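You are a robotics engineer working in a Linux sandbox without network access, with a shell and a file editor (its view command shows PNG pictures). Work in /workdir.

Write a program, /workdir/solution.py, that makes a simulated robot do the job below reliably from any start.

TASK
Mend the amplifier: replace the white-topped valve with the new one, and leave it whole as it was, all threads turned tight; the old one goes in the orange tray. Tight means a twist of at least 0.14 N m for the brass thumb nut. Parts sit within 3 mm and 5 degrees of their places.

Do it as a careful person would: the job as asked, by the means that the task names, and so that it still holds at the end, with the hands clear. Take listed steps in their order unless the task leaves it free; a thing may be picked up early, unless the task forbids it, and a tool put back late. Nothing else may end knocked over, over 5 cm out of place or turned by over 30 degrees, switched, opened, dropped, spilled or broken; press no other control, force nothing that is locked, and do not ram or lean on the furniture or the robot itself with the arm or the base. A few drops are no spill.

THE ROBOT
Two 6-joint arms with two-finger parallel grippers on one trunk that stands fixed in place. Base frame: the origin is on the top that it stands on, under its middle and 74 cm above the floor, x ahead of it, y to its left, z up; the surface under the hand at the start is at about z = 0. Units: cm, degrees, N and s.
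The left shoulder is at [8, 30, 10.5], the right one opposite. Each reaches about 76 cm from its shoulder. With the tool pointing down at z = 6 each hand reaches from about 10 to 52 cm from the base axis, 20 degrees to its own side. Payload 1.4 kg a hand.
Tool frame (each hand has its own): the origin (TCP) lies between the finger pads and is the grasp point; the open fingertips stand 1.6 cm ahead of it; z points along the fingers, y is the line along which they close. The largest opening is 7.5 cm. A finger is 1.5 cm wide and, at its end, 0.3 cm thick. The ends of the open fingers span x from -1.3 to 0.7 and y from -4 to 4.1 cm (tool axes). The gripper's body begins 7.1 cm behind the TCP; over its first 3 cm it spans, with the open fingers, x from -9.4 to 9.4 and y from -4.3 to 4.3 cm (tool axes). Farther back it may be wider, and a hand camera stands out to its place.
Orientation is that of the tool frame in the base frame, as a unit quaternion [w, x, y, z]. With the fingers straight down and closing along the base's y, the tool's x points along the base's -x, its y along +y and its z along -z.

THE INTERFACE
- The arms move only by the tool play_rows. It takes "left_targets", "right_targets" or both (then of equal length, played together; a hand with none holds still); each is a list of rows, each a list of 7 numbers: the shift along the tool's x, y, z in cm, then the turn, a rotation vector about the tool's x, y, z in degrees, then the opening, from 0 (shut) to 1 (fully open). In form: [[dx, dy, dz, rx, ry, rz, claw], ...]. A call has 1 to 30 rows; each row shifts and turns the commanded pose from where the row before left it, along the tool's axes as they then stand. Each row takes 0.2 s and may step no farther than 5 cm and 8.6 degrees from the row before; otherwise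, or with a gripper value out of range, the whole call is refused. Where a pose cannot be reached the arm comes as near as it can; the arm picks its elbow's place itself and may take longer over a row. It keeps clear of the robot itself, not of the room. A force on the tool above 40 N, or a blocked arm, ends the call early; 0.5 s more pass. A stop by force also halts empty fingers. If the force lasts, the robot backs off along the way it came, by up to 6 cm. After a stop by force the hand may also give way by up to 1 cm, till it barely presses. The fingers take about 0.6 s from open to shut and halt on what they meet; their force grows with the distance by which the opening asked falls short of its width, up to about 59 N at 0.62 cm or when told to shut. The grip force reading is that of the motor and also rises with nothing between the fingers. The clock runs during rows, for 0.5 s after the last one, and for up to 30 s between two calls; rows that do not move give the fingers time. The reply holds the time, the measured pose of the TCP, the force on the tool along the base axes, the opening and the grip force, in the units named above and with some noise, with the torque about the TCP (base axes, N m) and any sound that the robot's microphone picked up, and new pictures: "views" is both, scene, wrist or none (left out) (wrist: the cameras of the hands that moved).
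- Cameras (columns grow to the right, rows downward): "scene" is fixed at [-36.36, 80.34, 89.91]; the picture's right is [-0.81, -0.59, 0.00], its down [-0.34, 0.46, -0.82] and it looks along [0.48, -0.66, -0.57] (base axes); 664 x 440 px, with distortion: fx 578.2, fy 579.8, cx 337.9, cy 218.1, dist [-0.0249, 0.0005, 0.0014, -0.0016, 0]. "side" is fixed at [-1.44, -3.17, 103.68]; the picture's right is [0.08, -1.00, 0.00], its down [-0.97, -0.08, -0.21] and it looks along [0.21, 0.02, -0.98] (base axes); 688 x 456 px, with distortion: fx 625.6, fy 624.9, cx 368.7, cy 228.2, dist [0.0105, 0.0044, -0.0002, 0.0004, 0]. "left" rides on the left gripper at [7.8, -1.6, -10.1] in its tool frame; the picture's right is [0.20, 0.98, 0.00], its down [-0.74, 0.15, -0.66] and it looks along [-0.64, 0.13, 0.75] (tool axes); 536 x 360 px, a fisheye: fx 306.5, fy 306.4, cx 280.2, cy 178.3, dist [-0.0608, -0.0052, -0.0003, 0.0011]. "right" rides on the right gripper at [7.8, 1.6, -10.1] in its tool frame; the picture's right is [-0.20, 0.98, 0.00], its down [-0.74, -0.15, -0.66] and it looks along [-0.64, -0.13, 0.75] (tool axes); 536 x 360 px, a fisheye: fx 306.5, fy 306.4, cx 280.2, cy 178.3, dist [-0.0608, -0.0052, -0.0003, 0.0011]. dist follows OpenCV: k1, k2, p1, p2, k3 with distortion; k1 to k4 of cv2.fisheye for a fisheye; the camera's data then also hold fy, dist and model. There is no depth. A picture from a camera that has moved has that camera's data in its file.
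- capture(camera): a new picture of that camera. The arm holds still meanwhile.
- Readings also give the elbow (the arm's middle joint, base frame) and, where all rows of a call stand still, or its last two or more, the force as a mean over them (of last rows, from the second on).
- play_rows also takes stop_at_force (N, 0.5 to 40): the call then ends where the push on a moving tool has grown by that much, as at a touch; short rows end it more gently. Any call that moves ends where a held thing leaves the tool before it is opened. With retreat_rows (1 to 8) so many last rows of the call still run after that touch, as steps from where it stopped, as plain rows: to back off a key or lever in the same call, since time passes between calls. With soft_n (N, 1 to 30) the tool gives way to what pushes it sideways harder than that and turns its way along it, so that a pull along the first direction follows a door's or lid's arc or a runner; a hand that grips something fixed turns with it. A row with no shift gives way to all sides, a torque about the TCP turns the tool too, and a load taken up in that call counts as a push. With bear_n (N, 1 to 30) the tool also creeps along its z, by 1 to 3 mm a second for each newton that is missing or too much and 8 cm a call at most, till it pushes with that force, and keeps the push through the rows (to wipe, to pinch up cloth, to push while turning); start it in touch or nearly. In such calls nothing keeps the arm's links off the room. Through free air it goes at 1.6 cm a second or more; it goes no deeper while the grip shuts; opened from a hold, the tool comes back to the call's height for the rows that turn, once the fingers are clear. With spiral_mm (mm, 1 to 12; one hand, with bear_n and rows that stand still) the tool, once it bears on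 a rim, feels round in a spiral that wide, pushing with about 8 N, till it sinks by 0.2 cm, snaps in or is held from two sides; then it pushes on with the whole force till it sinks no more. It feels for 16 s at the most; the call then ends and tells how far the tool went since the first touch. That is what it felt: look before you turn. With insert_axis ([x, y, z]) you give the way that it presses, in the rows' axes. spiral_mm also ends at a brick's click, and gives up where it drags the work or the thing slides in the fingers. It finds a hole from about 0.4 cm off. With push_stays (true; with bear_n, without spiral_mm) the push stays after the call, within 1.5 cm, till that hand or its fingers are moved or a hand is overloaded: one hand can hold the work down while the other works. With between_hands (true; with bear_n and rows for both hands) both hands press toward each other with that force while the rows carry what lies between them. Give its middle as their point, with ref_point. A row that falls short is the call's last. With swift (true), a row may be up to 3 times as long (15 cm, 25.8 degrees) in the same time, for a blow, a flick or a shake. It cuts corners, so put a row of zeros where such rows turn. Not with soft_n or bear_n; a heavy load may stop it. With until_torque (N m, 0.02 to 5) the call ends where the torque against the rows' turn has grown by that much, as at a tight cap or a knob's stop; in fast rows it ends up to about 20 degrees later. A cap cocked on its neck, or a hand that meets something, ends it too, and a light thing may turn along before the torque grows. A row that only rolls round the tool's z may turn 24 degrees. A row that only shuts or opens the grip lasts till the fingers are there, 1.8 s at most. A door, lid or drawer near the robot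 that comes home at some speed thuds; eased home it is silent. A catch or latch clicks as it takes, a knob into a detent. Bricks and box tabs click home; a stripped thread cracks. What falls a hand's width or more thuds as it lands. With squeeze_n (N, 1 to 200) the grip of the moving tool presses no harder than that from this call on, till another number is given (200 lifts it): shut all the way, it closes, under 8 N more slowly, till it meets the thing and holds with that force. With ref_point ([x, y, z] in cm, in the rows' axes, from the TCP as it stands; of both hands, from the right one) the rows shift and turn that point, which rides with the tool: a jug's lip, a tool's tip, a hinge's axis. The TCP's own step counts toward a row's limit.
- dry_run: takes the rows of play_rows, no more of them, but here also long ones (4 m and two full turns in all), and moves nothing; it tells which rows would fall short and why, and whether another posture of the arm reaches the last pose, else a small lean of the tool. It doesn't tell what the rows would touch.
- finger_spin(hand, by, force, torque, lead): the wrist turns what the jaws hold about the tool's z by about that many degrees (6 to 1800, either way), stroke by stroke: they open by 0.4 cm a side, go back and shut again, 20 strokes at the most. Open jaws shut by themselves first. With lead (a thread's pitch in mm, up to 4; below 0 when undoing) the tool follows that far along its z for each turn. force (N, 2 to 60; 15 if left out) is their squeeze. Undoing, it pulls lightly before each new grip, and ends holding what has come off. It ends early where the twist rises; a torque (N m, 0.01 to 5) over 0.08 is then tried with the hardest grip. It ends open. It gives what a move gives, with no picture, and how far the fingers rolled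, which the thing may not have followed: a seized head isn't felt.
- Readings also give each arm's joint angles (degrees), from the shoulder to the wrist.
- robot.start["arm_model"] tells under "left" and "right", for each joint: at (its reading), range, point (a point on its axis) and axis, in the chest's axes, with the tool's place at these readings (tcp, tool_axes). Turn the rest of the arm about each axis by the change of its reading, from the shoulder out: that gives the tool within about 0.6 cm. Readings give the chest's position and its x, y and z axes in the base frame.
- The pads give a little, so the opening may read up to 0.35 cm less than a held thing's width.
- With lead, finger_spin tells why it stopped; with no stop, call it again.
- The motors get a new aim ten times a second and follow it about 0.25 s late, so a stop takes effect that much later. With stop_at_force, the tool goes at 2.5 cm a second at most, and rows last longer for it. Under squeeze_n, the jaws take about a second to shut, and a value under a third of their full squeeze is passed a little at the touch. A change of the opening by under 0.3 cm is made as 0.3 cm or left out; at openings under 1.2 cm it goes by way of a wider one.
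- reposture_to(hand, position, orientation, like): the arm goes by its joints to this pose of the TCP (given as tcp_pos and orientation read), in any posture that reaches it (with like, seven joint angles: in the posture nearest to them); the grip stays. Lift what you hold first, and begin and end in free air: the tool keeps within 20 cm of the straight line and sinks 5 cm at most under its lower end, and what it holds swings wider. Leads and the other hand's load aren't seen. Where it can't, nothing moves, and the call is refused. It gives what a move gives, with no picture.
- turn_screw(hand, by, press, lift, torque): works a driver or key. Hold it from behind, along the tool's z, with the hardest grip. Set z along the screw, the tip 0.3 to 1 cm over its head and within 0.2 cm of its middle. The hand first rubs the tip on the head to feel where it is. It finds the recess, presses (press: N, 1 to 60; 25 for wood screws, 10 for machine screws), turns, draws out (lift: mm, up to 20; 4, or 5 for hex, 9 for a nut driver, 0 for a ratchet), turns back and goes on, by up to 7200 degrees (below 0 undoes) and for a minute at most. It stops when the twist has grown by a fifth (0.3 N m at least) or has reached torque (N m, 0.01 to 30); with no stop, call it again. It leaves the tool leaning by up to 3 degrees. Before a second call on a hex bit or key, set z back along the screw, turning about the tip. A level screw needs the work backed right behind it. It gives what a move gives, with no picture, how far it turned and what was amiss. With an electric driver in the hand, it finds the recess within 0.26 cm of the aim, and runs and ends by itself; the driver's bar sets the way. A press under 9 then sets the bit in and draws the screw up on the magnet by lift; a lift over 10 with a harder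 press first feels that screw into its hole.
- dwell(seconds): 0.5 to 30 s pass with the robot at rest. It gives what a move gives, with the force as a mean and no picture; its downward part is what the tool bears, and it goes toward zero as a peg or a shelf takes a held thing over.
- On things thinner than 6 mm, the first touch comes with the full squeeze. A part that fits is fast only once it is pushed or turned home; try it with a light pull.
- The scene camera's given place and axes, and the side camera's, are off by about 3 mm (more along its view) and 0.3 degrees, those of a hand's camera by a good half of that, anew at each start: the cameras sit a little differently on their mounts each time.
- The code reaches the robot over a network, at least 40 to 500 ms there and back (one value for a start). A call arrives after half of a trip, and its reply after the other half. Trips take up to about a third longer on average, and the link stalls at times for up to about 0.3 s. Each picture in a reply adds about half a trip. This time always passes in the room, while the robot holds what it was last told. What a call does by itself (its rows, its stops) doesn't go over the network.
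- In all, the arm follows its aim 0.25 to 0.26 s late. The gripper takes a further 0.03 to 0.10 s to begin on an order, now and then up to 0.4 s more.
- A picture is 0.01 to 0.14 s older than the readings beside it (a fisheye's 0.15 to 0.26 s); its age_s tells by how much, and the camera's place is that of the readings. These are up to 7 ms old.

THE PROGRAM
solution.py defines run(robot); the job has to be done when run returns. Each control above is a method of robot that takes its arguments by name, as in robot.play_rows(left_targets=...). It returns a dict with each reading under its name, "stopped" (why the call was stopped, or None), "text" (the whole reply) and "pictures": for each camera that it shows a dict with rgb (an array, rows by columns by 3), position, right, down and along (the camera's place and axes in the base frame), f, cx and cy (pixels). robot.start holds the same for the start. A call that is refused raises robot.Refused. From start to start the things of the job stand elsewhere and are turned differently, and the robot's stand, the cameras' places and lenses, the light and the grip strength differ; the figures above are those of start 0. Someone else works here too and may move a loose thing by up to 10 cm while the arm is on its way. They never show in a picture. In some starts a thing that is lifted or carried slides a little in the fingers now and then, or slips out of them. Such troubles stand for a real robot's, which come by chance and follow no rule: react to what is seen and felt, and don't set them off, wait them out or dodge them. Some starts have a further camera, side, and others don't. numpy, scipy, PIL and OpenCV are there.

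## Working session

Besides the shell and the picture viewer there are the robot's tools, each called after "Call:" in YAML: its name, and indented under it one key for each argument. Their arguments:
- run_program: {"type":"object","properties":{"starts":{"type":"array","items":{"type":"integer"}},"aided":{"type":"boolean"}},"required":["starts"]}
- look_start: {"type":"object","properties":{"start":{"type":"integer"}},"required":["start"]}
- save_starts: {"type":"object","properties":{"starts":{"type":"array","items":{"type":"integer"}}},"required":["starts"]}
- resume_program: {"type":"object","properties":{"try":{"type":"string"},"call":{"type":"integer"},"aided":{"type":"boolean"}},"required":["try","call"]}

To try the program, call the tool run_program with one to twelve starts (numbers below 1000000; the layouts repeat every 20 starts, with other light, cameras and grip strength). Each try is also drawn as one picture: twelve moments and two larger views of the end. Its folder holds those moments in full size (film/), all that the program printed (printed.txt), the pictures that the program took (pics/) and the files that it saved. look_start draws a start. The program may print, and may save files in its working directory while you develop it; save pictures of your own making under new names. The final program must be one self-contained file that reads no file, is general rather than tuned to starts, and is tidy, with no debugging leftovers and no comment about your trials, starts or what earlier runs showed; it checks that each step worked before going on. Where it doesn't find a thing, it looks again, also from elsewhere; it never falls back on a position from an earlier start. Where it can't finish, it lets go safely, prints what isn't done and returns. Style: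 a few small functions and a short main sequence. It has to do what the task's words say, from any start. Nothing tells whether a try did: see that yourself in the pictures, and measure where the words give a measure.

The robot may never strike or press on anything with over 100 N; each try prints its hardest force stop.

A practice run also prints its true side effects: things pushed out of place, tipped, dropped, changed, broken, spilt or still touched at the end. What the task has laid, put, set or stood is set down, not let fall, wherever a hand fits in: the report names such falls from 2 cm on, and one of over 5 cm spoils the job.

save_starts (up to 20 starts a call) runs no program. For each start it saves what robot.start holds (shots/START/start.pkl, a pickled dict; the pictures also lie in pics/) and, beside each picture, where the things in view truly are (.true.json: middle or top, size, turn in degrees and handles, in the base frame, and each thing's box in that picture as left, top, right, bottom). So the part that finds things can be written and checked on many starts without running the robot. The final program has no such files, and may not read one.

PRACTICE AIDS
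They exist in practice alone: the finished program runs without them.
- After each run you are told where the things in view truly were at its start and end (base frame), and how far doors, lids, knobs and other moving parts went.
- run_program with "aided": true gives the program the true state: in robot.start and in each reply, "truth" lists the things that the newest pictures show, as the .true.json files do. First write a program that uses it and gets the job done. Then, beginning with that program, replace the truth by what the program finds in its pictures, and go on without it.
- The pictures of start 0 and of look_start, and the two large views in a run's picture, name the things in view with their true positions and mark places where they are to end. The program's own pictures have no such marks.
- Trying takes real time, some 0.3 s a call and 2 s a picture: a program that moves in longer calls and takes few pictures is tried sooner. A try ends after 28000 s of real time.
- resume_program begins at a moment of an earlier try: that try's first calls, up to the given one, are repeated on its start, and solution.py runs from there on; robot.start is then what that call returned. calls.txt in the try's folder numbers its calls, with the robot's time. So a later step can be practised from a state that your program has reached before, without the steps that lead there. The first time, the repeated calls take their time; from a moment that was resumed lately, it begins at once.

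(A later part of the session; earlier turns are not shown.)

View /workdir/v/z.png

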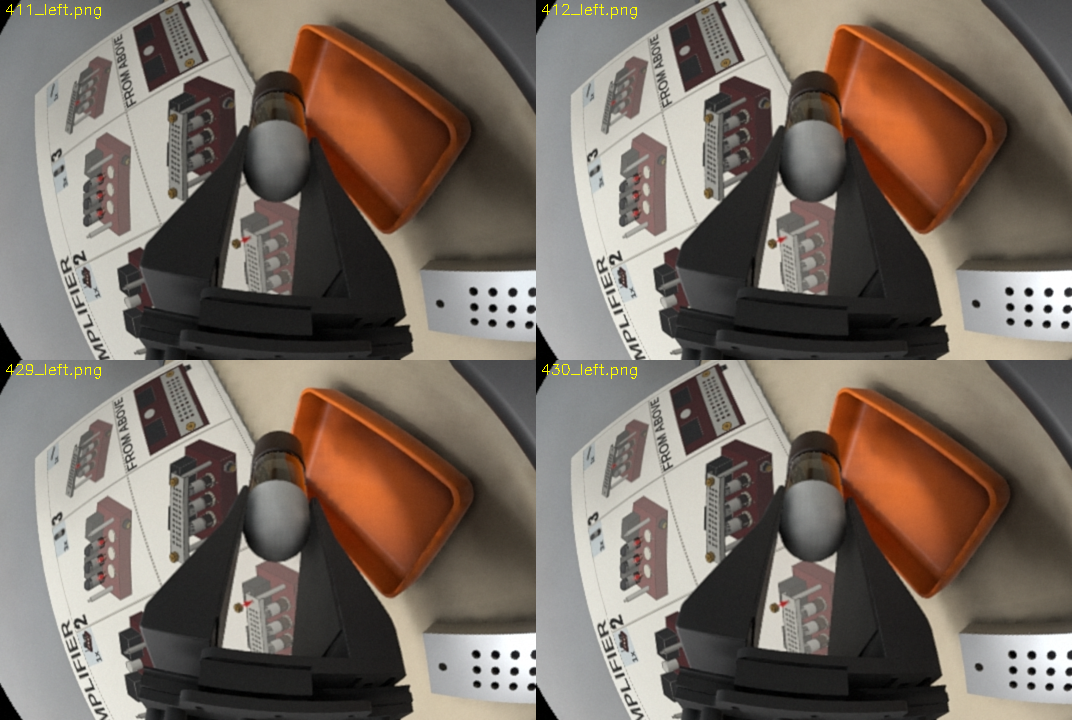

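```bash
cd /workdir; cat src/g_world.py src/h_find.py
```

```text
# ---------------------------------------------------------------- the room

PAD = np.array([-0.2, 0.0, 1.0])
AROUND = np.arange(0, 360, 15)
NUT_GRIP = np.array([0.0, 0.0, 0.95])
FLAT = np.array([1.0, 1.0, 0.0, 0.0, 0.0, 8.0])
ASKEW = np.array([1.0, 1.0, 1.0, 8.0, 8.0, 8.0])
IN_SOCKET = np.array([0.0, 0.0, 0.0, 0.2, 0.2, 0.0])
IN_FINGERS = np.array([0.025, 0.01, 0.06, 0.3, 1.0, 0.7])


def grips_at(point, yaws, tilts):
    """Tool poses from above with the pads at a point, the camera towards each yaw and lowered by each tilt."""
    return np.array([pose(point, UP * yaw) @ upside_down(0) @ pose(r=(0, -tilt, 0)) @ pose(-PAD)
                     for tilt in tilts for yaw in yaws])


def upside_down(height):
    return pose(UP * height, (180, 0, 0))


def lying(radius, middle):
    """The pose of a round thing on its side."""
    return pose(UP * radius, (0, 90, 0)) @ pose(UP * -middle)


def guard_traits():
    grips = np.vstack([grips_at((x, 0, abs(tilt) / 100 - 0.7), (0, 180), [tilt])
                       for x in (0, -6, 6) for tilt in range(-30, 31, 5)])
    return dict(rests=[pose(UP * GUARD_DEPTH), upside_down(0)],
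                width=5.2, squeeze=50, lift=3.3, ends=[(x, 0, 0) for x in STUDS],
                grips=np.vstack([grips, upside_down(-GUARD_DEPTH) @ grips]),
                balls=np.array([(x, y, -0.7, 0.7) for x in np.linspace(-10.5, 10.5, 15) for y in (-2, 2)]))


def nut_traits():
    return dict(rests=[pose(), upside_down(NUT_HEIGHT)] + [turned(angle) @ lying(1.03, 0.8) for angle in AROUND[::3]],
                width=2.1, squeeze=25, lift=1.9, ends=[UP * 0], round=True, tight=True,
                grips=np.vstack([grips_at(UP * z, AROUND, range(-180, 180, 9)) for z in (0.35, 0.95, 1.15)]),
                balls=np.array([(0, 0, 0.75, 1.1)]))


def valve_traits():
    across = [grips_at(UP * z, AROUND, sign * np.arange(60, 140, 15)) @ pose(UP * depth)
              for z in (2.2, 3, 5.2, 7.3) for sign in (-1, 1) for depth in (0, 0.3)]
    return dict(rests=[turned(angle) @ lying(1.47, 5.2) for angle in (0, 180)],
                width=2.9, squeeze=25, lift=3.6, ends=[UP * 0], keyed=True,
                grips=np.vstack([grips_at(UP * 7.3, AROUND, range(4, 47, 6)), *across]),
                balls=np.array([(0, 0, 0.9, 1)] + [(0, 0, z, 1.5) for z in (2.4, 3.8, 5.2, 6.7, 8.1)]))


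class World:
    """The robot, its last reading and what is known of the things around it.

    A thing has `rests`, the poses in which it can lie on the table. One that is handled also has a `seat` on the amplifier,
    the `ends` at which it is fitted, `grips`, its `width` between the fingers, their `squeeze`, the `lift` that frees it
    and `balls` that fill it.
    """

    def __init__(self, robot):
        self.robot, self.reading, self.belief = robot, dict(robot.start), Belief()
        self.things, self.rng = [], np.random.default_rng(0)
        self.amplifier = self.add("amplifier", amplifier_solids(),
                                  rests=[turned(angle) @ pose((0, -3.2, 0)) for angle in (0, -25, 25, 180)])
        self.tray = self.add("tray", tray_solids(), rests=[turned(angle) for angle in (0, 60, 120)])
        self.holder = self.add("valve holder", holder_solids(), rests=[pose()], round=True)
        self.guard = self.add("guard", guard_solids(), seat=pose(UP * GUARD_Z), **guard_traits())
        nut, valve = nut_traits(), valve_traits()
        self.nuts = [self.add("thumb nut", nut_solids(), seat=pose((x, 0, GUARD_Z)), **nut) for x in STUDS]
        self.valves = [self.add("valve", valve_solids("glass"), seat=pose((x, 0, SEAT_Z), UP * -90), **valve) for x in SOCKETS]
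        self.new, self.old = self.add("new valve", valve_solids("getter"), **valve), None
        self.arms = [Arm(self, "left"), Arm(self, "right")]
        self.hands = [arm.hand for arm in self.arms]
        self.cameras = [Thing(name, [], self.belief) for name in ("scene", "side") if name in robot.start["pictures"]]
        for camera in self.cameras:
            camera.put(camera_pose(robot.start["pictures"][camera.name]), [0.3, 0.3, 0.6, 0.33, 0.33, 0.33])
        self.heights = np.full(GRID[::2, ::2, 0].shape, TALLEST)
        self.clutter = np.full((1, 1, 1), 50.0)

    def add(self, name, solids, **traits):
        self.things.append(Thing(name, solids, self.belief, **traits))
        return self.things[-1]

    def call(self, control, **arguments):
        reply = getattr(self.robot, control)(**arguments)
        self.reading.update(reply)
        for arm in self.arms:
            arm.update()
        self.trace(control, arguments, reply)  # DEV
        for arm in self.arms:
            arm.check_hold()
        return reply

    def other(self, arm):
        return self.arms[arm is self.arms[0]]

    def placed(self):
        lost = [thing for thing in self.things if thing.local is None]
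        return [thing for thing in self.things if thing not in lost and thing.parent not in lost]

    def scene(self):
        return self.placed() + self.hands

    def assembly(self):
        return [thing for thing in self.placed() if self.amplifier in (thing, thing.parent)]

    def view(self, camera, picture=None):
        picture = picture or self.call("capture", camera=camera.name)["pictures"][camera.name]
        balls = [arm.limbs() if camera is arm.camera else arm.filled()[20:] for arm in self.arms]
        return View(picture, camera, np.vstack([MAST, *balls]) * [1, 1, 1, 0.9])

    def needed(self, thing):
        """The share of its outline that a thing has to show: less if it is held, more for the guard's like holes."""
        return 0.25 if thing.parent in self.arms else 0.72 if thing is self.guard and not thing.parent else 0.42

    def match(self, view, things):
        """Fit things to a view. Returns those that it shows, with the share of outline found; others change nothing."""
        things, saved = list(dict.fromkeys(things)), self.belief.save()
        while things:
            shares, lengths = np.transpose(fit(view, things, self.scene(), self.belief))
            self.note(view, things, shares, lengths)  # DEV
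            surplus = shares + (lengths < 10) - [self.needed(thing) for thing in things]
            if surplus.min() > 0:
                view.eye = view.camera.pose()
                return {thing: share for thing, share, length in zip(things, shares, lengths) if length >= 10}
            self.belief.restore(saved)
            things.pop(surplus.argmin())
        return {}

    def doubt(self, thing, much):
        """Allow for a thing having slid in the fingers or on the table, or leaning in its socket."""
        if thing.keyed and thing.parent is self.amplifier:
            thing.loosen(IN_SOCKET * much)
        if thing.parent in self.arms:
            thing.loosen(IN_FINGERS * much, thing.parent.tool() @ pose(PAD))
        else:
            (thing.parent or thing).loosen(FLAT * 0.04 * much, pose(thing.middle()))

    def confirm(self, arm, thing):
        """Look at a thing again, together with the amplifier. Returns all that was seen."""
        view, guesses = self.view(arm.camera), []
        for loose in {self.amplifier, self.guard} & set(self.assembly()):
            loose.loosen(FLAT * 0.015)
        saved = self.belief.save()
        for much in (0.3, 9):
            self.belief.restore(saved)
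            self.doubt(thing, much)
            seen = self.match(view, self.assembly() + [thing])
            guesses.append((seen.get(thing, 0) - 0.015 * much, seen, self.belief.save()))
            if guesses[0][0] > 0.85:
                break
        _, seen, saved = max(guesses, key=lambda guess: guess[0])
        self.belief.restore(saved)
        if thing not in seen:
            raise Failed(f"the {thing.name} is not where it was")
        return seen

    def chart(self, views):
        """Map all that is neither bare table nor a known thing as clutter."""
        for view in views:
            self.heights = carve(self.heights, view)
        self.heights[self.distance(GRID[::2, ::2] + UP * 1.5, clutter=False) < 1.5] = 0
        free = np.arange(45) >= ndimage.grey_opening(self.heights, 2)[..., None]
        self.clutter = ndimage.distance_transform_edt(free) - 0.5

    def avoid(self, points):
        """Map the table under these points as clutter, though no view has shown any there."""
        self.heights = np.maximum(self.heights, 6 * (norm(GRID[::2, ::2, None, :2] - points[:, :2]).min(-1) < 2))
        self.chart([])

    def distance(self, points, ignore=(), clutter=True):
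        """How far points are from the things and the clutter."""
        flat = points.reshape(-1, 3)
        least = ndimage.map_coordinates(self.clutter, (flat - GRID[0, 0]).T, order=1, mode="nearest") + 50 * (not clutter)
        for thing in self.placed():
            if thing not in ignore:
                local = apply(inv(thing.pose()), flat)
                close = np.flatnonzero(np.einsum("ij,ij->i", local, local) < (norm(thing.corners()).max() + 7) ** 2)
                for solid in (s for s in thing.solids if s.hard and len(close)):
                    near = close[norm(local[close] - solid.centre) < solid.radius + 7]
                    least[near] = np.minimum(least[near], solid.distance(local[near]))
        return least.reshape(points.shape[:-1])


# ---------------------------------------------------------------- finding things

SPOTS = np.array([(36, 22, 0), (20, 20, 0), (40, 4, 0), (20, -20, 0), (36, -22, 0), (40, -4, 0), (10, 0, 0),
                  (28, 38, 0), (28, -38, 0), (54, 30, 0), (54, -30, 0)])


def viewpoint(arm, target, distance, direction, count=15000):
    """The best posture for looking at a point from about this distance and direction, and a score for it."""
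    world, eyes = arm.world, random_poses(arm.world.rng, count)
    spot, far = unit(world.rng.uniform((-0.17, -0.33, 1), (0.17, -0.17, 1), (count, 3))), world.rng.uniform(1, 1.5, count)
    along = np.einsum("nij,nj->ni", eyes[:, :3, :3], spot)
    eyes[:, :3, 3] = target - along * far[:, None] * distance
    T = eyes @ inv(arm.camera.relative())
    q = np.nan_to_num(arm.solve(T))
    score = 5 * along @ unit(direction) - 2 * far - norm(q - arm.joints) / 600 - 9 * (arm.chain.room(q) < 6)
    k = np.argsort(-score)[:700]
    sight = world.distance(target - along[k, None] * np.arange(7, distance, 2)[:, None], clutter=False).min(1)
    cramped = (arm.margin(T[k], OPEN) < 2.5) | (apply(T[k], arm.bulk(OPEN)[:, :3])[..., 2].min(1) < 8.5)
    score = score[k] + np.minimum(sight, 3) / 2 - 9 * cramped
    return q[k[score.argmax()]], score.max()


def look_at(world, target, distance, direction=-UP, arms=None):
    """A view of a point with the camera of a free hand, or the nearest to it that can be had."""
    choices = [(*viewpoint(arm, target, distance, direction), arm) for arm in arms or world.arms if not arm.held]
    posture, score, arm = max(choices, key=lambda choice: choice[1])
    P("  viewpoint", arm.side, target, "%.1f" % score)  # DEV
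    if score > 0:
        world.other(arm).travel(REST)
        arm.opening = OPEN
        arm.travel(posture)
    return world.view(arm.camera)


def survey(world, spots, fixed=True):
    """Views of the table by the fixed cameras and from above some spots, for finding things in them."""
    views = []
    for view in itertools.chain(map(world.view, world.cameras * fixed), (look_at(world, spot, 32) for spot in spots)):
        world.match(view, world.assembly())
        view.layers = np.dstack([view.tones, depth_image(view, world.scene()), bare_table(view)])
        views.append(view)
        world.chart([view])
    return views


def size_up(world, point):
    """Look at a point from all round, to learn how much room there is beside it."""
    for yaw in range(0, 360, 60):
        world.chart([look_at(world, point, 32, turned(yaw)[:3, 0] * 0.6 - UP)])


def try_pose(things, stills, T, doubt):
    """Fit a thing and its riders from a rough pose to views, each with its scene. Returns score, pose and doubt."""
    thing = things[0]
    for much in (1.3, 0.5, 0.3):
        thing.put(T)
        thing.loosen(doubt * much, pose(thing.middle()))
        for view, _ in stills:
            view.camera.put(view.eye, view.doubt)
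        shares, lengths = np.transpose([fit(view, things, [thing, *scene], thing.belief) for view, scene in stills])
        T = thing.pose()
    share = np.prod(np.sum(shares * lengths, 1) / np.sum(lengths + 10, 1)) ** (1 / len(things))
    sunk = apply(T, thing.corners())[:, 2].min() < -0.7
    taken = any(norm(other.middle() - thing.middle()) < 2 for other in stills[0][1])
    bore = np.mean([bore_score(view, thing) - 0.45 for view, _ in stills]) if thing.name == "thumb nut" else 0
    return share + 0.25 * bore - 0.06 * doubt[2] - (sunk or taken), T, doubt


def tilted(thing, poses):
    """Poses near these in which the thing may lean or hang on something."""
    if thing.round:
        return [raised(poses[0], 0.7) @ turned(yaw) @ pose(r=(0, 40, 0)) for yaw in AROUND[::3] if poses[0][2, 3] > 1]
    return [raised(T, 1) @ pose(r=(x, y, 0)) for T in poses[:2] for x in (-20, 0, 20) for y in (-6, 6)]


def recognise(world, views, thing, poses, askew=False):
    """Put the thing at the best fitting of some rough poses, which it may also be lying askew of.

    The views are taken one by one. Returns whether they bear it out.
    """
    thing.put(poses[0])
    twin, stills, guesses = thing.twin(Belief()), [], [(0, T, FLAT) for T in poses]
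    parts = [Thing(part.name, part.solids, twin.belief, local=part.relative(), parent=twin)
             for part in world.things if part.parent is thing]
    if askew:
        guesses += [(0, T, ASKEW) for T in tilted(thing, poses)]
    thing.local = None
    for view in views:
        still = copy.copy(view)
        still.camera, still.doubt = view.camera.twin(twin.belief), np.repeat([0.33, 1], 3) * max(0.3, view.camera.waver())
        stills.append((still, parts + [other.twin(Belief()) for other in world.scene() if thing not in (other, other.parent)]))
        fitted = [twin] + [part for part in parts if part.name == "guard" and view.camera.parent]
        guesses = [try_pose(fitted, stills, T, doubt) for _, T, doubt in guesses]
        score, T, doubt = max(guesses, key=lambda guess: guess[0])
        P("recognise", thing.name, np.array([t[0] for t in guesses]), T[:3, 3], "lean %.0f" % lean(T))  # DEV
        if score < 0.3:
            return False
        thing.put(T)
    if score < max(0.5, world.needed(thing)):
        return False
    thing.loosen(doubt * (1.5 if parts else 0.3), pose(thing.middle()))
    world.match(view, [thing])
    world.chart([view])
    return True


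def identify(world, thing, views, hints=()):
    """Look closely at the likely places of a thing. One that was handled may also lie askew or on its seat."""
    places = [place @ thing.rests for place in (*hints, *candidates(views, thing))]
    directions, handled = [-UP], thing.seat is not None
    if handled:
        places.append(world.amplifier.pose() @ thing.seat @ [pose(), pose(UP * THREAD), *thing.rests])
    if handled or thing.keyed:
        directions = [turned(yaw)[:3, 0] * 0.8 - UP for yaw in world.rng.uniform(0, 360) + np.arange(3) * 120]
    centre, distance = thing.corners().mean(0), 19 + norm(np.ptp(thing.corners(), axis=0)) / 2
    for poses in places:
        close = (look_at(world, apply(poses[0], centre), distance, way) for way in directions)
        looks = [close] if views[-1].camera.parent else [[view] for view in views]
        if any(recognise(world, look, thing, poses, handled) for look in looks):
            return True
    thing.local = None
    return False


def find_roll(world, valve):
    """Find how a lying valve is turned about its axis, from three views of its pins. Returns whether they showed."""
    scores, scene = np.zeros(60), [valve, *world.hands]
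    for side in (-0.35, 0, 0.35):
        axis, tips = valve.pose()[:3, 2:].T
        view = look_at(world, tips, 22, 0.6 * axis + side * np.cross(UP, axis) - UP)
        world.doubt(valve, 5)
        if not world.match(view, [valve]):
            continue
        local, saved = valve.relative(), world.belief.save()
        for k in range(60):
            valve.put(local @ turned(6 * k))
            world.doubt(valve, 3)
            fit(view, [valve], scene, world.belief)
            scores[k] += roll_score(view, valve, scene)
            world.belief.restore(saved)
        valve.put(local)
        P("roll", sorted(((round(v), 6 * k) for k, v in enumerate(scores) if v >= max(scores[k - 1], scores[k - 59])), reverse=True)[:4], (inv(valve.pose()) @ view.eye)[:3, 3])  # DEV
    valve.put(valve.relative() @ turned(6 * scores.argmax()), [0, 0, 0, 0, 0, 4])
    world.doubt(valve, 5)
    return scores.max() > 0


def find_neck(world, nut):
    """Find which way up a nut stands, by a look from as near as if to take it."""
    upright, arms = pose(nut.middle() - UP * NUT_HEIGHT / 2), [arm for arm in world.arms if not arm.held]
    scores = [rate(arm, nut, upright @ UPRIGHT_GRIPS) for arm in arms]
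    side, k = best(scores)
    if np.isfinite(scores[side][k]):
        arm = arms[side]
        world.other(arm).travel(REST)
        arm.opening = nut.width + GAP
        arm.travel(arm.solve(raised(upright @ UPRIGHT_GRIPS[k], nut.lift)))
        if not recognise(world, [world.view(arm.camera)], nut, upright @ nut.rests[:2]):
            raise Failed(f"the {nut.name} is not where it was")


def locate(world, thing):
    """Look for a thing, first round where it was last."""
    last = thing.last = thing.last if thing.local is None else thing.pose()
    spots = [last[:3, 3] * [1, 1, 0], *sorted(SPOTS, key=lambda spot: norm(spot - last[:3, 3]))]
    thing.local, thing.parent, views = None, None, []
    for part in (spots[:1], spots[1:4], spots[4:]):
        views += survey(world, part, fixed=not views)
        if identify(world, thing, views, [pose(spots[0]), *perches(world, views)] if thing in world.nuts else []):
            if thing is world.guard and thing.pose()[:3, 0] @ last[:3, 0] < 0:
                thing.put(thing.pose() @ turned(180), FLAT * 0.2)
            if thing in world.nuts and abs(thing.pose()[2, 2]) > 0.9:
                find_neck(world, thing)
            return
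    raise Failed(f"the {thing.name} is nowhere to be seen")


def still_seated(world, thing):
    """Whether a look from one of two sides shows the thing in its place on the amplifier."""
    ways = world.amplifier.pose()[:3, 1] * [[0.6], [-0.6]] - UP
    world.doubt(thing, 5)
    return any(thing in world.match(look_at(world, thing.middle(), 23, way), world.assembly()) for way in ways)


def white_in_tray(world):
    """Whether a look into the tray shows the white top of the old valve."""
    view = look_at(world, world.tray.middle(), 27)
    world.doubt(world.tray, 10)
    if not world.match(view, [world.tray]):
        raise Failed("the tray is not where it was")
    inside = apply(world.tray.pose(), np.mgrid[-3.5:3.6:0.25, -5.5:5.6:0.25, 2.5:3].reshape(3, -1).T)
    brightness, redness, _, depth = view.probe(np.dstack([view.tones, depth_image(view, world.hands)]), inside)[0].T
    area = np.sum((redness < 0.2) & (brightness > np.median(brightness)) & (depth > 20)) * 0.25 ** 2
    P("white area", area)  # DEV
    return area > 2.5


def find_amplifier(world):
    """Find the amplifier with the fixed cameras, swinging the arms aside where they hide it, or else with those of the hands."""
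    amplifier = world.amplifier
    last = [] if amplifier.local is None else [amplifier.pose()]
    for swing in (0, -30, 25):
        for arm in world.arms:
            arm.travel(REST + np.eye(6)[0] * swing)
        amplifier.local = None
        if identify(world, amplifier, survey(world, []), [T @ inv(amplifier.rests[0]) for T in last]):
            return
    if not last:
        return locate(world, amplifier)
    amplifier.put(*last, FLAT)
    if not still_seated(world, amplifier):
        raise Failed("the amplifier is nowhere to be seen")


def calibrate(world, arm, distance):
    """Learn the errors of an arm from views of the amplifier. Returns whether enough of them showed it."""
    inward, found = -np.sign(arm.chain.points[0, 1]), 0
    for direction in ((0.5, 0.5 * inward, -1), (0, 0, -1), (-0.4, 0.5 * inward, -1)):
        view = look_at(world, world.amplifier.middle(), distance, direction, [arm])
        if world.amplifier in world.match(view, world.assembly()):
            world.chart([view])
            found += 1
    return found > 1


def look_round(world):
    """Find the things of the job and learn the errors of both arms."""
    for part in (world.guard, *world.nuts, *world.valves):
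        part.put(part.seat, FLAT * 0.025 * (not part.keyed), world.amplifier)
    find_amplifier(world)
    arms = world.arms[::-1]
    for distance in (29, 36, 29):
        arms = [arm for arm in arms if not calibrate(world, arm, distance)]
    if arms:
        raise Failed(f"the {arms[0].side} camera does not see the amplifier")
    views = survey(world, SPOTS[:6])
    identify(world, world.holder, views)
    for thing in (world.new, world.tray):
        if not identify(world, thing, views):
            locate(world, thing)


def wake(world):
    """Learn the cameras' colours and mounts from the first pictures, and draw the hands back and up."""
    for camera in world.cameras + [arm.camera for arm in world.arms]:
        picture = world.robot.start["pictures"][camera.name]
        camera.cast = colour_cast(world.view(camera, picture))
        if camera.parent:
            world.match(world.view(camera, picture), [camera.parent.hand])
        else:
            world.heights = carve(world.heights, world.view(camera, picture))
    for arm in world.arms:
        arm.slide(pose((-8, 0, 2)) @ arm.tool(), 2)
        arm.travel(REST)
```

```bash
cd /workdir; cat src/i_handle.py src/k_job.py
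```

```text
# ---------------------------------------------------------------- handling things

GAP, PUSH = 1.4, 2.6
SLOPES = (0, 10, 20, 28, 34)


def comfort(margin):
    """A score for clearances: room counts only up to a comfortable amount, and none rules a choice out."""
    return np.where(margin > 0, -2 * np.exp(-np.maximum(margin, 0)), -np.inf)


def best(scores):
    return np.unravel_index(np.argmax(scores), np.shape(scores))


def room_round(world, thing, places):
    """The gap between a thing at these poses and everything else."""
    return (world.distance(apply(places, thing.balls[:, :3]), [thing]) - thing.balls[:, 3]).min(-1)


def rate(arm, thing, T):
    """Scores for tool poses at which a thing is taken or put down from above."""
    margin = arm.margin(raised(T, 0.6 * (thing is arm.held)), thing.width + GAP, [thing])
    fine = margin > 0
    score = comfort(margin)
    score[fine] += comfort(arm.margin(raised(T[fine], thing.lift), thing.width + GAP, [thing])) / 2
    score[fine] -= norm((arm.solve(T[fine]) - REST) / [500, 500, 500, 900, 300, 500])
    return score


def grip_scores(arm, thing, grips):
    """The grips with which this arm could hold the thing now, and their scores."""
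    if thing.parent in arm.world.arms:
        grip = inv(thing.relative())
        alike = (norm(rotvec(grips @ inv(grip))) < 25) & (norm((grips - grip)[:, :3, 3]) < 1.8)
        return grip[None], np.array([0 if thing is arm.held and alike.any() else -np.inf])
    T, off_centre = thing.pose() @ grips, norm(apply(grips, [PAD])[:, 0, :2])
    scores = rate(arm, thing, T) - 3 * abs(T[:, 2, 1]) + off_centre * (2 if thing.keyed else -1)
    if thing.parent:
        scores += -40 * arm.side_force(T) ** 2 if thing.keyed else steep(None, grips)
    else:
        sight = np.linspace((T @ arm.camera.relative())[:, :3, 3], T[:, :3, 3] + T[:, :3, 2], 12)
        scores += 5 * np.minimum(arm.world.distance(sight, [thing], clutter=False).min(0) - 0.5, 0)
    return grips, scores


def plan_direct(arm, thing, goals, grips, liking):
    """(score, arm, grip, goal) for the best way in which one arm brings the thing to one of the goals."""
    grips, scores = grip_scores(arm, thing, grips)
    ranked = np.argsort(-scores)[:max(1, np.isfinite(scores).sum())]
    usable = np.r_[ranked[:30], ranked[30::len(ranked) // 50 + 1]]
    grips = grips[usable]
    scores = scores[usable] + rate(arm, thing, goals[:, None] @ grips) + liking(goals[:, None], grips)
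    goal, grip = best(scores)
    return scores[goal, grip], arm, grips[grip], goals[goal]


def plan_handover(giver, thing, goals, grips, liking):
    """(score, giver, its grip, the thing's pose where the hands meet, the other hand's grip)."""
    world, taker, width = giver.world, giver.world.other(giver), thing.width + GAP
    firsts, first_scores = grip_scores(giver, thing, thing.grips)
    second_scores = (rate(taker, thing, goals[:, None] @ grips) + liking(goals[:, None], grips)).max(0)
    a, b = np.argsort(-first_scores)[:80], np.argsort(-second_scores)[:60]
    mine, theirs = giver.bulk(width), taker.bulk(width)
    apart = gaps(apply(firsts[a, None], mine[:, :3]), mine[:, 3], apply(grips[None, b], theirs[:, :3]), theirs[:, 3])
    pairs = first_scores[a, None] + second_scores[b] + comfort(apart - 1.3)
    meetings = random_poses(world.rng, 4000, (12, -22, 7), (42, 22, 32))
    filled = apply(meetings, thing.balls[:, :3])
    meetings = meetings[(np.minimum(world.distance(filled, [thing]), filled[..., 2]) - thing.balls[:, 3]).min(1) > 3]
    plans = [(-np.inf,)]
    for i, j in zip(*np.unravel_index(np.argsort(-pairs, None)[:min(40, np.isfinite(pairs).sum())], pairs.shape)):
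        first, second = meetings @ firsts[a[i]], meetings[:, None] @ [grips[b[j]], raised(grips[b[j]], 4.5)]
        room = np.minimum(giver.chain.room(giver.solve(first)), taker.chain.room(taker.solve(second)).min(1))
        for k in sorted(np.flatnonzero(room > 6), key=lambda k: first[k, 2, 3] - min(room[k], 14))[:8]:
            giving, taking = giver.limbs(giver.solve(first[k])), taker.limbs(taker.solve(second[k, 0]))
            margin = min(giver.margin(first[k] @ [pose(), pose(UP * -4)], width, [thing], taking).min(),
                         taker.margin(second[k], width, [thing], giving).min())
            score = pairs[i, j] + comfort(margin - 1.5) - first[k, 2, 3] / 50
            plans.append((score, giver, firsts[a[i]], meetings[k], grips[b[j]]))
    return max(plans, key=lambda plan: plan[0])


def clamp(arm, thing, squeeze):
    """Shut the fingers on a thing and check its width."""
    if abs(arm.jaws(0, squeeze) - thing.width + 0.15) > 0.4:
        arm.jaws(thing.width + GAP)
        raise Failed(f"the fingers missed the {thing.name}")


def reach(arm, thing, grip, way):
    """Put the open fingers round a thing, coming from this far away (a vector) and looking at it twice."""
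    arm.opening = thing.width + GAP
    arm.travel(arm.solve(pose(way) @ thing.pose() @ grip))
    arm.world.confirm(arm, thing)
    arm.settle(pose(way) @ thing.pose() @ grip, within=0.3)
    arm.settle(pose(way * 0.1) @ thing.pose() @ grip, within=0.3)
    arm.world.confirm(arm, thing)
    arm.settle(thing.pose() @ grip, within=0.13)


def take(arm, thing):
    clamp(arm, thing, thing.squeeze)
    thing.move_to(arm, [0.12, 0.12, 0.12, 1.5, 1.5, 2])
    arm.held = thing


def let_go(arm):
    thing, arm.held = arm.held, None
    thing.move_to(None, [0.2, 0.2, 0.2, 3, 3, 3])
    arm.jaws(thing.width + GAP)


def holding(arm, T):
    """The tool pose that brings the held thing to a pose."""
    return T @ inv(arm.held.relative())


def pull_out(arm):
    """Pull the held valve straight up, ever harder, until it is out of its socket."""
    start = arm.tool()
    for height in np.arange(0.8, 7, 0.4):
        arm.run_rows(arm.solve(np.array([raised(start, height - 0.2), raised(start, height)])))
        P("pull %.1f" % height, arm.tool()[:3, 3] - start[:3, 3], rotvec(inv(start) @ arm.tool()), arm.read("force"))  # DEV
        if arm.tool()[2, 3] > start[2, 3] + PIN_LENGTH:
            return


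def pick(arm, thing, grip):
    world, plugged = arm.world, thing.keyed and thing.parent
    world.other(arm).travel(REST)
    reach(arm, thing, grip, UP * thing.lift)
    take(arm, thing)
    above = raised(arm.tool(), thing.lift)
    if plugged:
        pull_out(arm)
    arm.slide(above, 0.4)
    world.confirm(arm, thing)


def hand_over(giver, thing, meeting, grip):
    taker = giver.world.other(giver)
    taker.travel(REST)
    giver.travel(giver.solve(holding(giver, meeting)))
    giver.world.confirm(giver, thing)
    reach(taker, thing, grip, thing.pose()[:3, 2] * 4.5)
    take(taker, thing)
    giver.held = None
    giver.jaws(thing.width + GAP)
    giver.slide(giver.tool() @ pose(UP * -4))
    giver.travel(REST)
    giver.world.confirm(taker, thing)


def plan_push(world, thing, way):
    """(score, arm, tool poses) for pushing a thing a little in a level direction, with the tips of the shut fingers."""
    place, corners = pose(way * PUSH) @ thing.pose(), apply(thing.pose(), thing.corners())
    grips = np.array([place, raised(place, thing.lift)])[:, None] @ thing.grips
    access = max(arm.margin(grips, thing.width + GAP, [thing]).min(0).max() for arm in world.arms)
    been_there = norm((place - thing.last)[:3, 3]) < PUSH
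    gain = comfort(room_round(world, thing, place) + 0.2) + 2 * (access - been_there) - norm(place[:3, 3] - (28, 0, 0)) / 10
    edge = thing.middle() + way * np.min((corners - thing.middle()) @ way)
    tips = np.repeat(random_poses(world.rng, 20000, (-2, 0, 0), (0.8, 0, 0))[:, None], 4, 1)
    tips[:, 2:, 0, 3], tips[:, ::3, 2, 3] = PUSH, 3
    paths = pose([*edge[:2], corners[:, 2].max() - 0.5], UP * heading(way)) @ tips[tips[:, 0, 2, 2] < -0.7] @ pose(UP * -1.5)
    scores = [comfort(arm.margin(paths, 0, [thing]).min(1)) + 5 * np.minimum(arm.margin(paths[:, 1], 0), 0.4)
              for arm in world.arms]
    side, k = best(scores)
    return scores[side][k] + 4 * gain, world.arms[side], paths[k]


def nudge(world, thing):
    """Push a thing that lies too close to others to be gripped towards the open."""
    along = heading(thing.pose()[:3, 2 if abs(thing.pose()[2, 2]) < 0.7 else 0])
    ways = [turned(along + yaw)[:3, 0] for yaw in (0, 90, 180, 270)]
    score, arm, path = max((plan_push(world, thing, way) for way in ways), key=lambda plan: plan[0])
    P("nudge", thing.name, arm.side, score, path[1:3, :3, 3].ravel(), "tilt %.0f" % (180 - lean(path[0])), thing.middle())  # DEV
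    if np.isfinite(score):
        world.other(arm).travel(REST)
        arm.jaws(0, 25)
        arm.travel(arm.solve(path[0]))
        for T in path:
            arm.settle(T, within=0.3, tries=2)


def bring(world, thing, goals, grips, liking, may_turn=True):
    """Get a thing into a hand with one of these grips, so that it can go to one of the goals. Returns arm and goal."""
    for _ in range(6):
        if may_turn and thing is world.new and not thing.parent and not find_roll(world, thing):
            park(world, thing, thing.middle())
            continue
        plans = [plan_direct(arm, thing, goals, grips, liking) for arm in world.arms]
        score, arm, grip, goal = max(plans, key=lambda plan: plan[0])
        P("direct", thing.name, "%.2f" % score, arm.side, grip[:3, 3], "tilt %.0f" % (180 - lean(grip)), goal[:3, 3], "lean %.0f" % lean(goal))  # DEV
        if np.isfinite(score) and arm.held:
            return arm, goal
        if np.isfinite(score):
            pick(arm, thing, grip)
            continue
        plans = [plan_handover(arm, thing, goals, grips, liking) for arm in world.arms if may_turn and not thing.round]
        score, *plan = max(plans, key=lambda plan: plan[0], default=[score])
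        P("handover", score, plan and (plan[0].side, "tilt %.0f cam %.1f" % (180 - lean(plan[1]), plan[1][2, 0]), plan[2][:3, 3], plan[2][:3, 2], "tilt %.0f yaw %.0f" % (180 - lean(plan[3]), heading(plan[3][:3, 0]))))  # DEV
        if np.isfinite(score) and plan[0].held:
            hand_over(plan[0], thing, *plan[2:])
        elif np.isfinite(score):
            pick(plan[0], thing, plan[1])
        elif may_turn:
            park(world, thing, goals[0, :3, 3])
        else:
            break
    size_up(world, goals[0, :3, 3] if thing.parent in world.arms else thing.middle())
    if not thing.parent and not any(np.isfinite(grip_scores(arm, thing, thing.grips)[1]).any() for arm in world.arms):
        nudge(world, thing)
    raise Failed(f"no way to bring the {thing.name} to its place")


def set_down(arm, place):
    thing = arm.held
    try:
        arm.settle(holding(arm, raised(place, 0.6)), within=0.2, tries=4)
    except Failed:
        arm.world.avoid(apply(place, thing.balls[:, :3]))
        raise
    arm.slide(holding(arm, raised(place, -0.1)), 0.25)
    let_go(arm)
    arm.slide(raised(arm.tool(), thing.lift))


def carry(arm, place):
    """Carry the held thing to above a pose."""
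    arm.world.other(arm).travel(REST)
    arm.travel(arm.solve(holding(arm, raised(place, arm.held.lift))))
    return arm.world.confirm(arm, arm.held)


def laid(thing, T, floor=0.0):
    """A pose moved up or down until the thing just touches a floor."""
    return raised(T, floor - apply(T, thing.corners())[:, 2].min())


def can_be_righted(world, nut, places):
    """Whether a nut that lies on its side at these poses can be taken from its top, so that it can be stood up."""
    yaws = angle_about(UP, np.eye(3)[0], places[:, :3, 2])
    T = np.array([grips_at([*place[:2, 3], 1], [yaw], [42]) for place, yaw in zip(places, yaws)])
    return np.any([arm.margin(T, nut.width + GAP, [nut]) > 0.2 for arm in world.arms], 0) & (abs(places[:, 2:3, 2]) < 0.7)


def park(world, thing, near):
    """Lay a thing on a free piece of the table near a point, well clear of tall things and if possible the right way up."""
    def liking(places, grips):
        spots, up = places[..., :3, 3], places[..., 2, 2]
        beside, above = room_round(world, thing, places), world.distance(spots + UP * 24)
        room = np.minimum(beside, 7) + np.minimum(above, 19) + np.minimum(spots[..., 0], 25) / 2
        settled = -abs(up) if thing.keyed else up - abs(up) * norm(places[..., :2, 2])
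        righted = thing.round and can_be_righted(world, thing, places[:, 0])
        return room / 5 - norm((spots - near)[..., :2]) / 30 + 7 * settled + 2.5 * righted

    def somewhere(rest):
        tipped = turned(rng.uniform(0, 360)) @ pose(r=(0, -rng.choice(slopes), 0))
        return laid(thing, pose(rng.uniform((12, -40, 0), (45, 40, 0))) @ tipped @ rest @ turned(rng.choice(rolls)))

    rng = world.rng
    slopes, rolls = ([0], [0]) if thing is world.guard else (SLOPES if thing.keyed else SLOPES[:3], AROUND)
    places = np.array([somewhere(thing.rests[k % 2 * rng.integers(len(thing.rests))]) for k in range(4000)])
    arm, place = bring(world, thing, places[room_round(world, thing, places) > 1.5][:700], thing.grips, liking, may_turn=False)
    carry(arm, place)
    set_down(arm, place)
    if place[2, 2] < 0.999 or not recognise(world, [world.view(arm.camera)], thing, [place]):
        locate(world, thing)


def line_up(arm, seat, within=0.07):
    """Bring the held thing to a pose on the amplifier, as the camera sees both."""
    world, thing = arm.world, arm.held
    for _ in range(4):
        arm.settle(holding(arm, world.amplifier.pose() @ seat), thing.relative()[:3, 3], within * 0.8, 8)
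        error = misfit(arm, thing, seat)
        if norm(error[:3, 3] * [1, 1, 0.4]) < within and norm(rotvec(error)) < 1:
            break


def misfit(arm, thing, seat):
    """The pose of a thing, seen anew, in the frame of its seat on the amplifier. A load may have bent the joints."""
    world = arm.world
    for _ in range(2):
        if set(world.confirm(arm, thing)) & set(world.assembly()):
            P("   misfit", (inv(world.amplifier.pose() @ seat) @ thing.pose())[:3, 3], rotvec(inv(world.amplifier.pose() @ seat) @ thing.pose()), arm.read("force"))  # DEV
            return inv(world.amplifier.pose() @ seat) @ thing.pose()
        world.belief.loosen(arm.play, PLAY * 3)
    raise Failed("the amplifier is not where it was")


def lower_onto(arm, seat, rim, enough):
    """Lower the held thing onto its seat until it is below the height `enough`; off its mark it stops at `rim`.

    A thing that will not go in is laid down, so that it is taken afresh.
    """
    world, thing = arm.world, arm.held
    carry(arm, world.amplifier.pose() @ seat)
    for attempt in range(9):
        aside = pose(turned(137.5 * attempt)[:3, 0] * 0.07 * np.sqrt(max(0, attempt - 1)))
        line_up(arm, aside @ raised(seat, rim + 0.3))
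        arm.slide(holding(arm, world.amplifier.pose() @ aside @ raised(seat, rim - 0.9)), 0.15)
        height = apply(misfit(arm, thing, seat), thing.ends)[:, 2].max()
        P(" lowered", thing.name, attempt, round(height, 2))  # DEV
        if height < enough:
            return
        if thing.round or height > rim:
            sight = thing.middle() - arm.camera.pose()[:3, 3]
            thing.local = pose(sight @ arm.tool()[:3, :3] / sight[2] * (rim - height) * 0.7) @ thing.local
        arm.slide(raised(arm.tool(), 0.5), 0.25)
    arm.slide(holding(arm, world.amplifier.pose() @ raised(seat, thing.lift)))
    park(world, thing, thing.middle())
    raise Failed(f"the {thing.name} does not go in")


def leave_seated(arm, seat):
    """Check that the held thing sits in its place on the amplifier, let go of it and see that it stays."""
    thing = arm.held
    if apply(misfit(arm, thing, seat), thing.ends)[:, 2].max() > 0.3:
        raise Failed(f"the {thing.name} does not sit in its place")
    let_go(arm)
    thing.put(seat, FLAT * 0.1, arm.world.amplifier)
    arm.slide(raised(arm.tool(), thing.lift))
    if norm(apply(misfit(arm, thing, seat), thing.ends) - thing.ends).max() > 0.25:
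        raise Failed(f"the {thing.name} did not stay in its place")


def steep(goals, grips):
    """A liking for grips with the wrist right above the thing, so that pulling and pushing do not bend it."""
    off = norm(grips[:, 2, :3] - unit([-0.22, 0, -1]))
    return np.where(off < 0.33, -20 * off ** 2, -np.inf)


# ---------------------------------------------------------------- the job

MISHAPS = Failed, ValueError, IndexError  # a search among no choices at all raises one of the last two


def take_off(world, thing):
    """Take a nut or the guard off the amplifier and lay it on the table."""
    if thing in world.nuts and thing.parent is world.amplifier:
        unscrew(world, thing)
    park(world, thing, thing.middle())


def pick_out_old_valve(world):
    """See which of the valves has the white top."""
    view = look_at(world, world.valves[1].middle(), 26, world.amplifier.pose()[:3, 1] * 0.5 - UP)
    if world.amplifier not in world.match(view, world.assembly()):
        raise Failed("the amplifier is not where it was")
    brightness = [np.median(view.probe(view.tones, apply(valve.pose(), rod(0.8, 7.6, 8.8)))[0][:, 0]) for valve in world.valves]
    P("tops", brightness)  # DEV
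    if max(brightness) < np.median(brightness) + 0.1:
        raise Failed("no valve has a white top")
    world.old = world.valves[np.argmax(brightness)]
    for valve in world.valves:
        valve.solids = valve_solids("white" if valve is world.old else "getter")


def put_in_tray(world, valve):
    """Pull the old valve and lay it in the tray."""
    def places():
        return world.tray.pose() @ [laid(valve, turned(yaw) @ pose(r=(0, -slope, 0)) @ valve.rests[0] @ turned(roll), TRAY_FLOOR)
                                    for yaw in (-110, -90, -70, 70, 90, 110) for slope in SLOPES for roll in AROUND]

    def liking(goals, grips):
        return -3 * goals[..., 2, 2]

    if valve.parent is not world.tray:
        arm, place = bring(world, valve, places(), valve.grips, liking)
        place = inv(world.tray.pose()) @ place
        carry(arm, world.tray.pose() @ place)
        world.tray.loosen(ASKEW * 0.2)
        world.confirm(arm, world.tray)
        set_down(arm, world.tray.pose() @ place)
        find_again(world, valve)
        if valve.parent is not world.tray:
            raise Failed("the old valve did not stay in the tray")


def plug_in(world, valve):
    """Set the new valve's pins in the free socket and push until it is home."""
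    def liking(goals, grips):
        return steep(goals, grips) - abs(grips[:, 1, 0])

    seat = valve.seat = world.old.seat
    grips = grips_at(UP * 7.3, range(-45, 46, 15), (10, 16, 22, 28))
    arm, _ = bring(world, valve, world.amplifier.pose() @ [seat], grips, liking)
    lower_onto(arm, seat, PIN_LENGTH, PIN_LENGTH - 0.17)
    for force in range(4, 34, 4):
        arm.press(holding(arm, world.amplifier.pose() @ seat), valve.relative()[:3, 3], -force)
        if misfit(arm, valve, seat)[2, 3] < 0.2:
            break
    arm.press(holding(arm, world.amplifier.pose() @ seat), valve.relative()[:3, 3], -force - 3)
    arm.press(arm.tool(), PAD, 0)
    leave_seated(arm, seat)


def put_guard_on(world, guard):
    seat = guard.seat
    arm, _ = bring(world, guard, world.amplifier.pose() @ [seat], guard.grips, steep)
    lower_onto(arm, seat, STUD_Z - GUARD_Z + 0.2, 1.1)
    arm.slide(holding(arm, world.amplifier.pose() @ raised(seat, -0.1)), 0.2)
    leave_seated(arm, seat)


def put_nut_on(world, nut):
    seat = raised(nut.seat, THREAD)
    if nut.parent is not world.amplifier:
        arm, goal = bring(world, nut, world.amplifier.pose() @ seat @ [turned(yaw) for yaw in AROUND], UPRIGHT_GRIPS, steep)
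        seat = inv(world.amplifier.pose()) @ goal
        lower_onto(arm, seat, STUD_Z - GUARD_Z - THREAD, 0.25)
        leave_seated(arm, seat)
    tighten(world, nut)


def withdraw(world):
    """Get the hands clear after a mishap. A thing that is still between the fingers stays there."""
    for arm in sorted(world.arms, key=lambda arm: bool(arm.held)):
        if not arm.held and not arm.opening:
            arm.jaws(min(OPEN, arm.read("gripper_width") + GAP))
        arm.retreat()


def find_again(world, thing):
    """Make sure of where a thing is: in a hand, on the amplifier, in the tray or on the table."""
    if thing is world.amplifier:
        find_amplifier(world)
    elif thing.parent in world.arms or thing.parent is world.amplifier and still_seated(world, thing):
        return
    elif thing is world.old and white_in_tray(world):
        thing.put(raised(turned(90), TRAY_FLOOR) @ thing.rests[0], parent=world.tray)
    else:
        locate(world, thing)


def check_places(world, suspects):
    """Look again for the suspects and for each thing through which the fixed cameras now see the table."""
    views = [world.view(camera) for camera in world.cameras]
    for thing in (thing for thing in world.placed() if not thing.parent):
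        inner = apply(thing.pose(), [solid.centre for solid in thing.solids if solid.hard and solid.seen])
        if any(np.mean(np.prod(view.probe(bare_table(view), inner), 0)) > 0.3 for view in views):
            suspects = [thing, *suspects]
    for thing in world.things:
        if thing in suspects:
            find_again(world, thing)


def persist(world, step, *things):
    """Do a step, and after a mishap do it again from where the things then are."""
    name = step.__name__.replace("_", " ")
    needed = {*things, world.tray} if step is put_in_tray else set(things)
    for attempt in range(8):
        P("=====", step.__name__, attempt, "t", world.reading["time"], "call", NCALL[0])  # DEV
        try:
            if attempt:
                withdraw(world)
            check_places(world, needed | {world.amplifier} if attempt else needed - set(world.placed()))
            return step(world, *things)
        except (*MISHAPS, world.robot.Refused) as error:
            P("MISHAP", error, [(f.name, f.lineno) for f in traceback.extract_tb(error.__traceback__)][1:])  # DEV
            print(f"Mishap at '{name}': {error}.")
    raise Failed(f"'{name}' does not succeed")


def mend(world):
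    wake(world)
    persist(world, look_round)
    for thing in (*world.nuts, world.guard):
        persist(world, take_off, thing)
    persist(world, pick_out_old_valve)
    persist(world, put_in_tray, world.old)
    persist(world, plug_in, world.new)
    persist(world, put_guard_on, world.guard)
    for nut in world.nuts:
        persist(world, put_nut_on, nut)


def stand_back(world):
    """Lay down whatever is still in a hand and draw both hands back."""
    for arm in world.arms:
        if arm.held:
            park(world, arm.held, arm.held.middle())
    withdraw(world)


def left_to_do(world):
    done = {"put the old valve in the tray": world.old and world.old.parent is world.tray,
            "plug in the new valve": world.new.parent is world.amplifier,
            "put the guard on": world.guard.parent is world.amplifier,
            "screw the thumb nuts tight": all(nut.tight for nut in world.nuts)}
    return [job for job in done if not done[job]]


def run(robot):
    world = World(robot)
    try:
        mend(world)
        print("The new valve is in, the guard is on, both nuts are tight and the old valve lies in the tray.")
    except (*MISHAPS, robot.Refused) as error:
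        print(f"Stopped: {error}. Not done: {', '.join(left_to_do(world))}.")
    try:
        persist(world, stand_back)
    except Failed:
        print("Not done: draw the hands back.")
```

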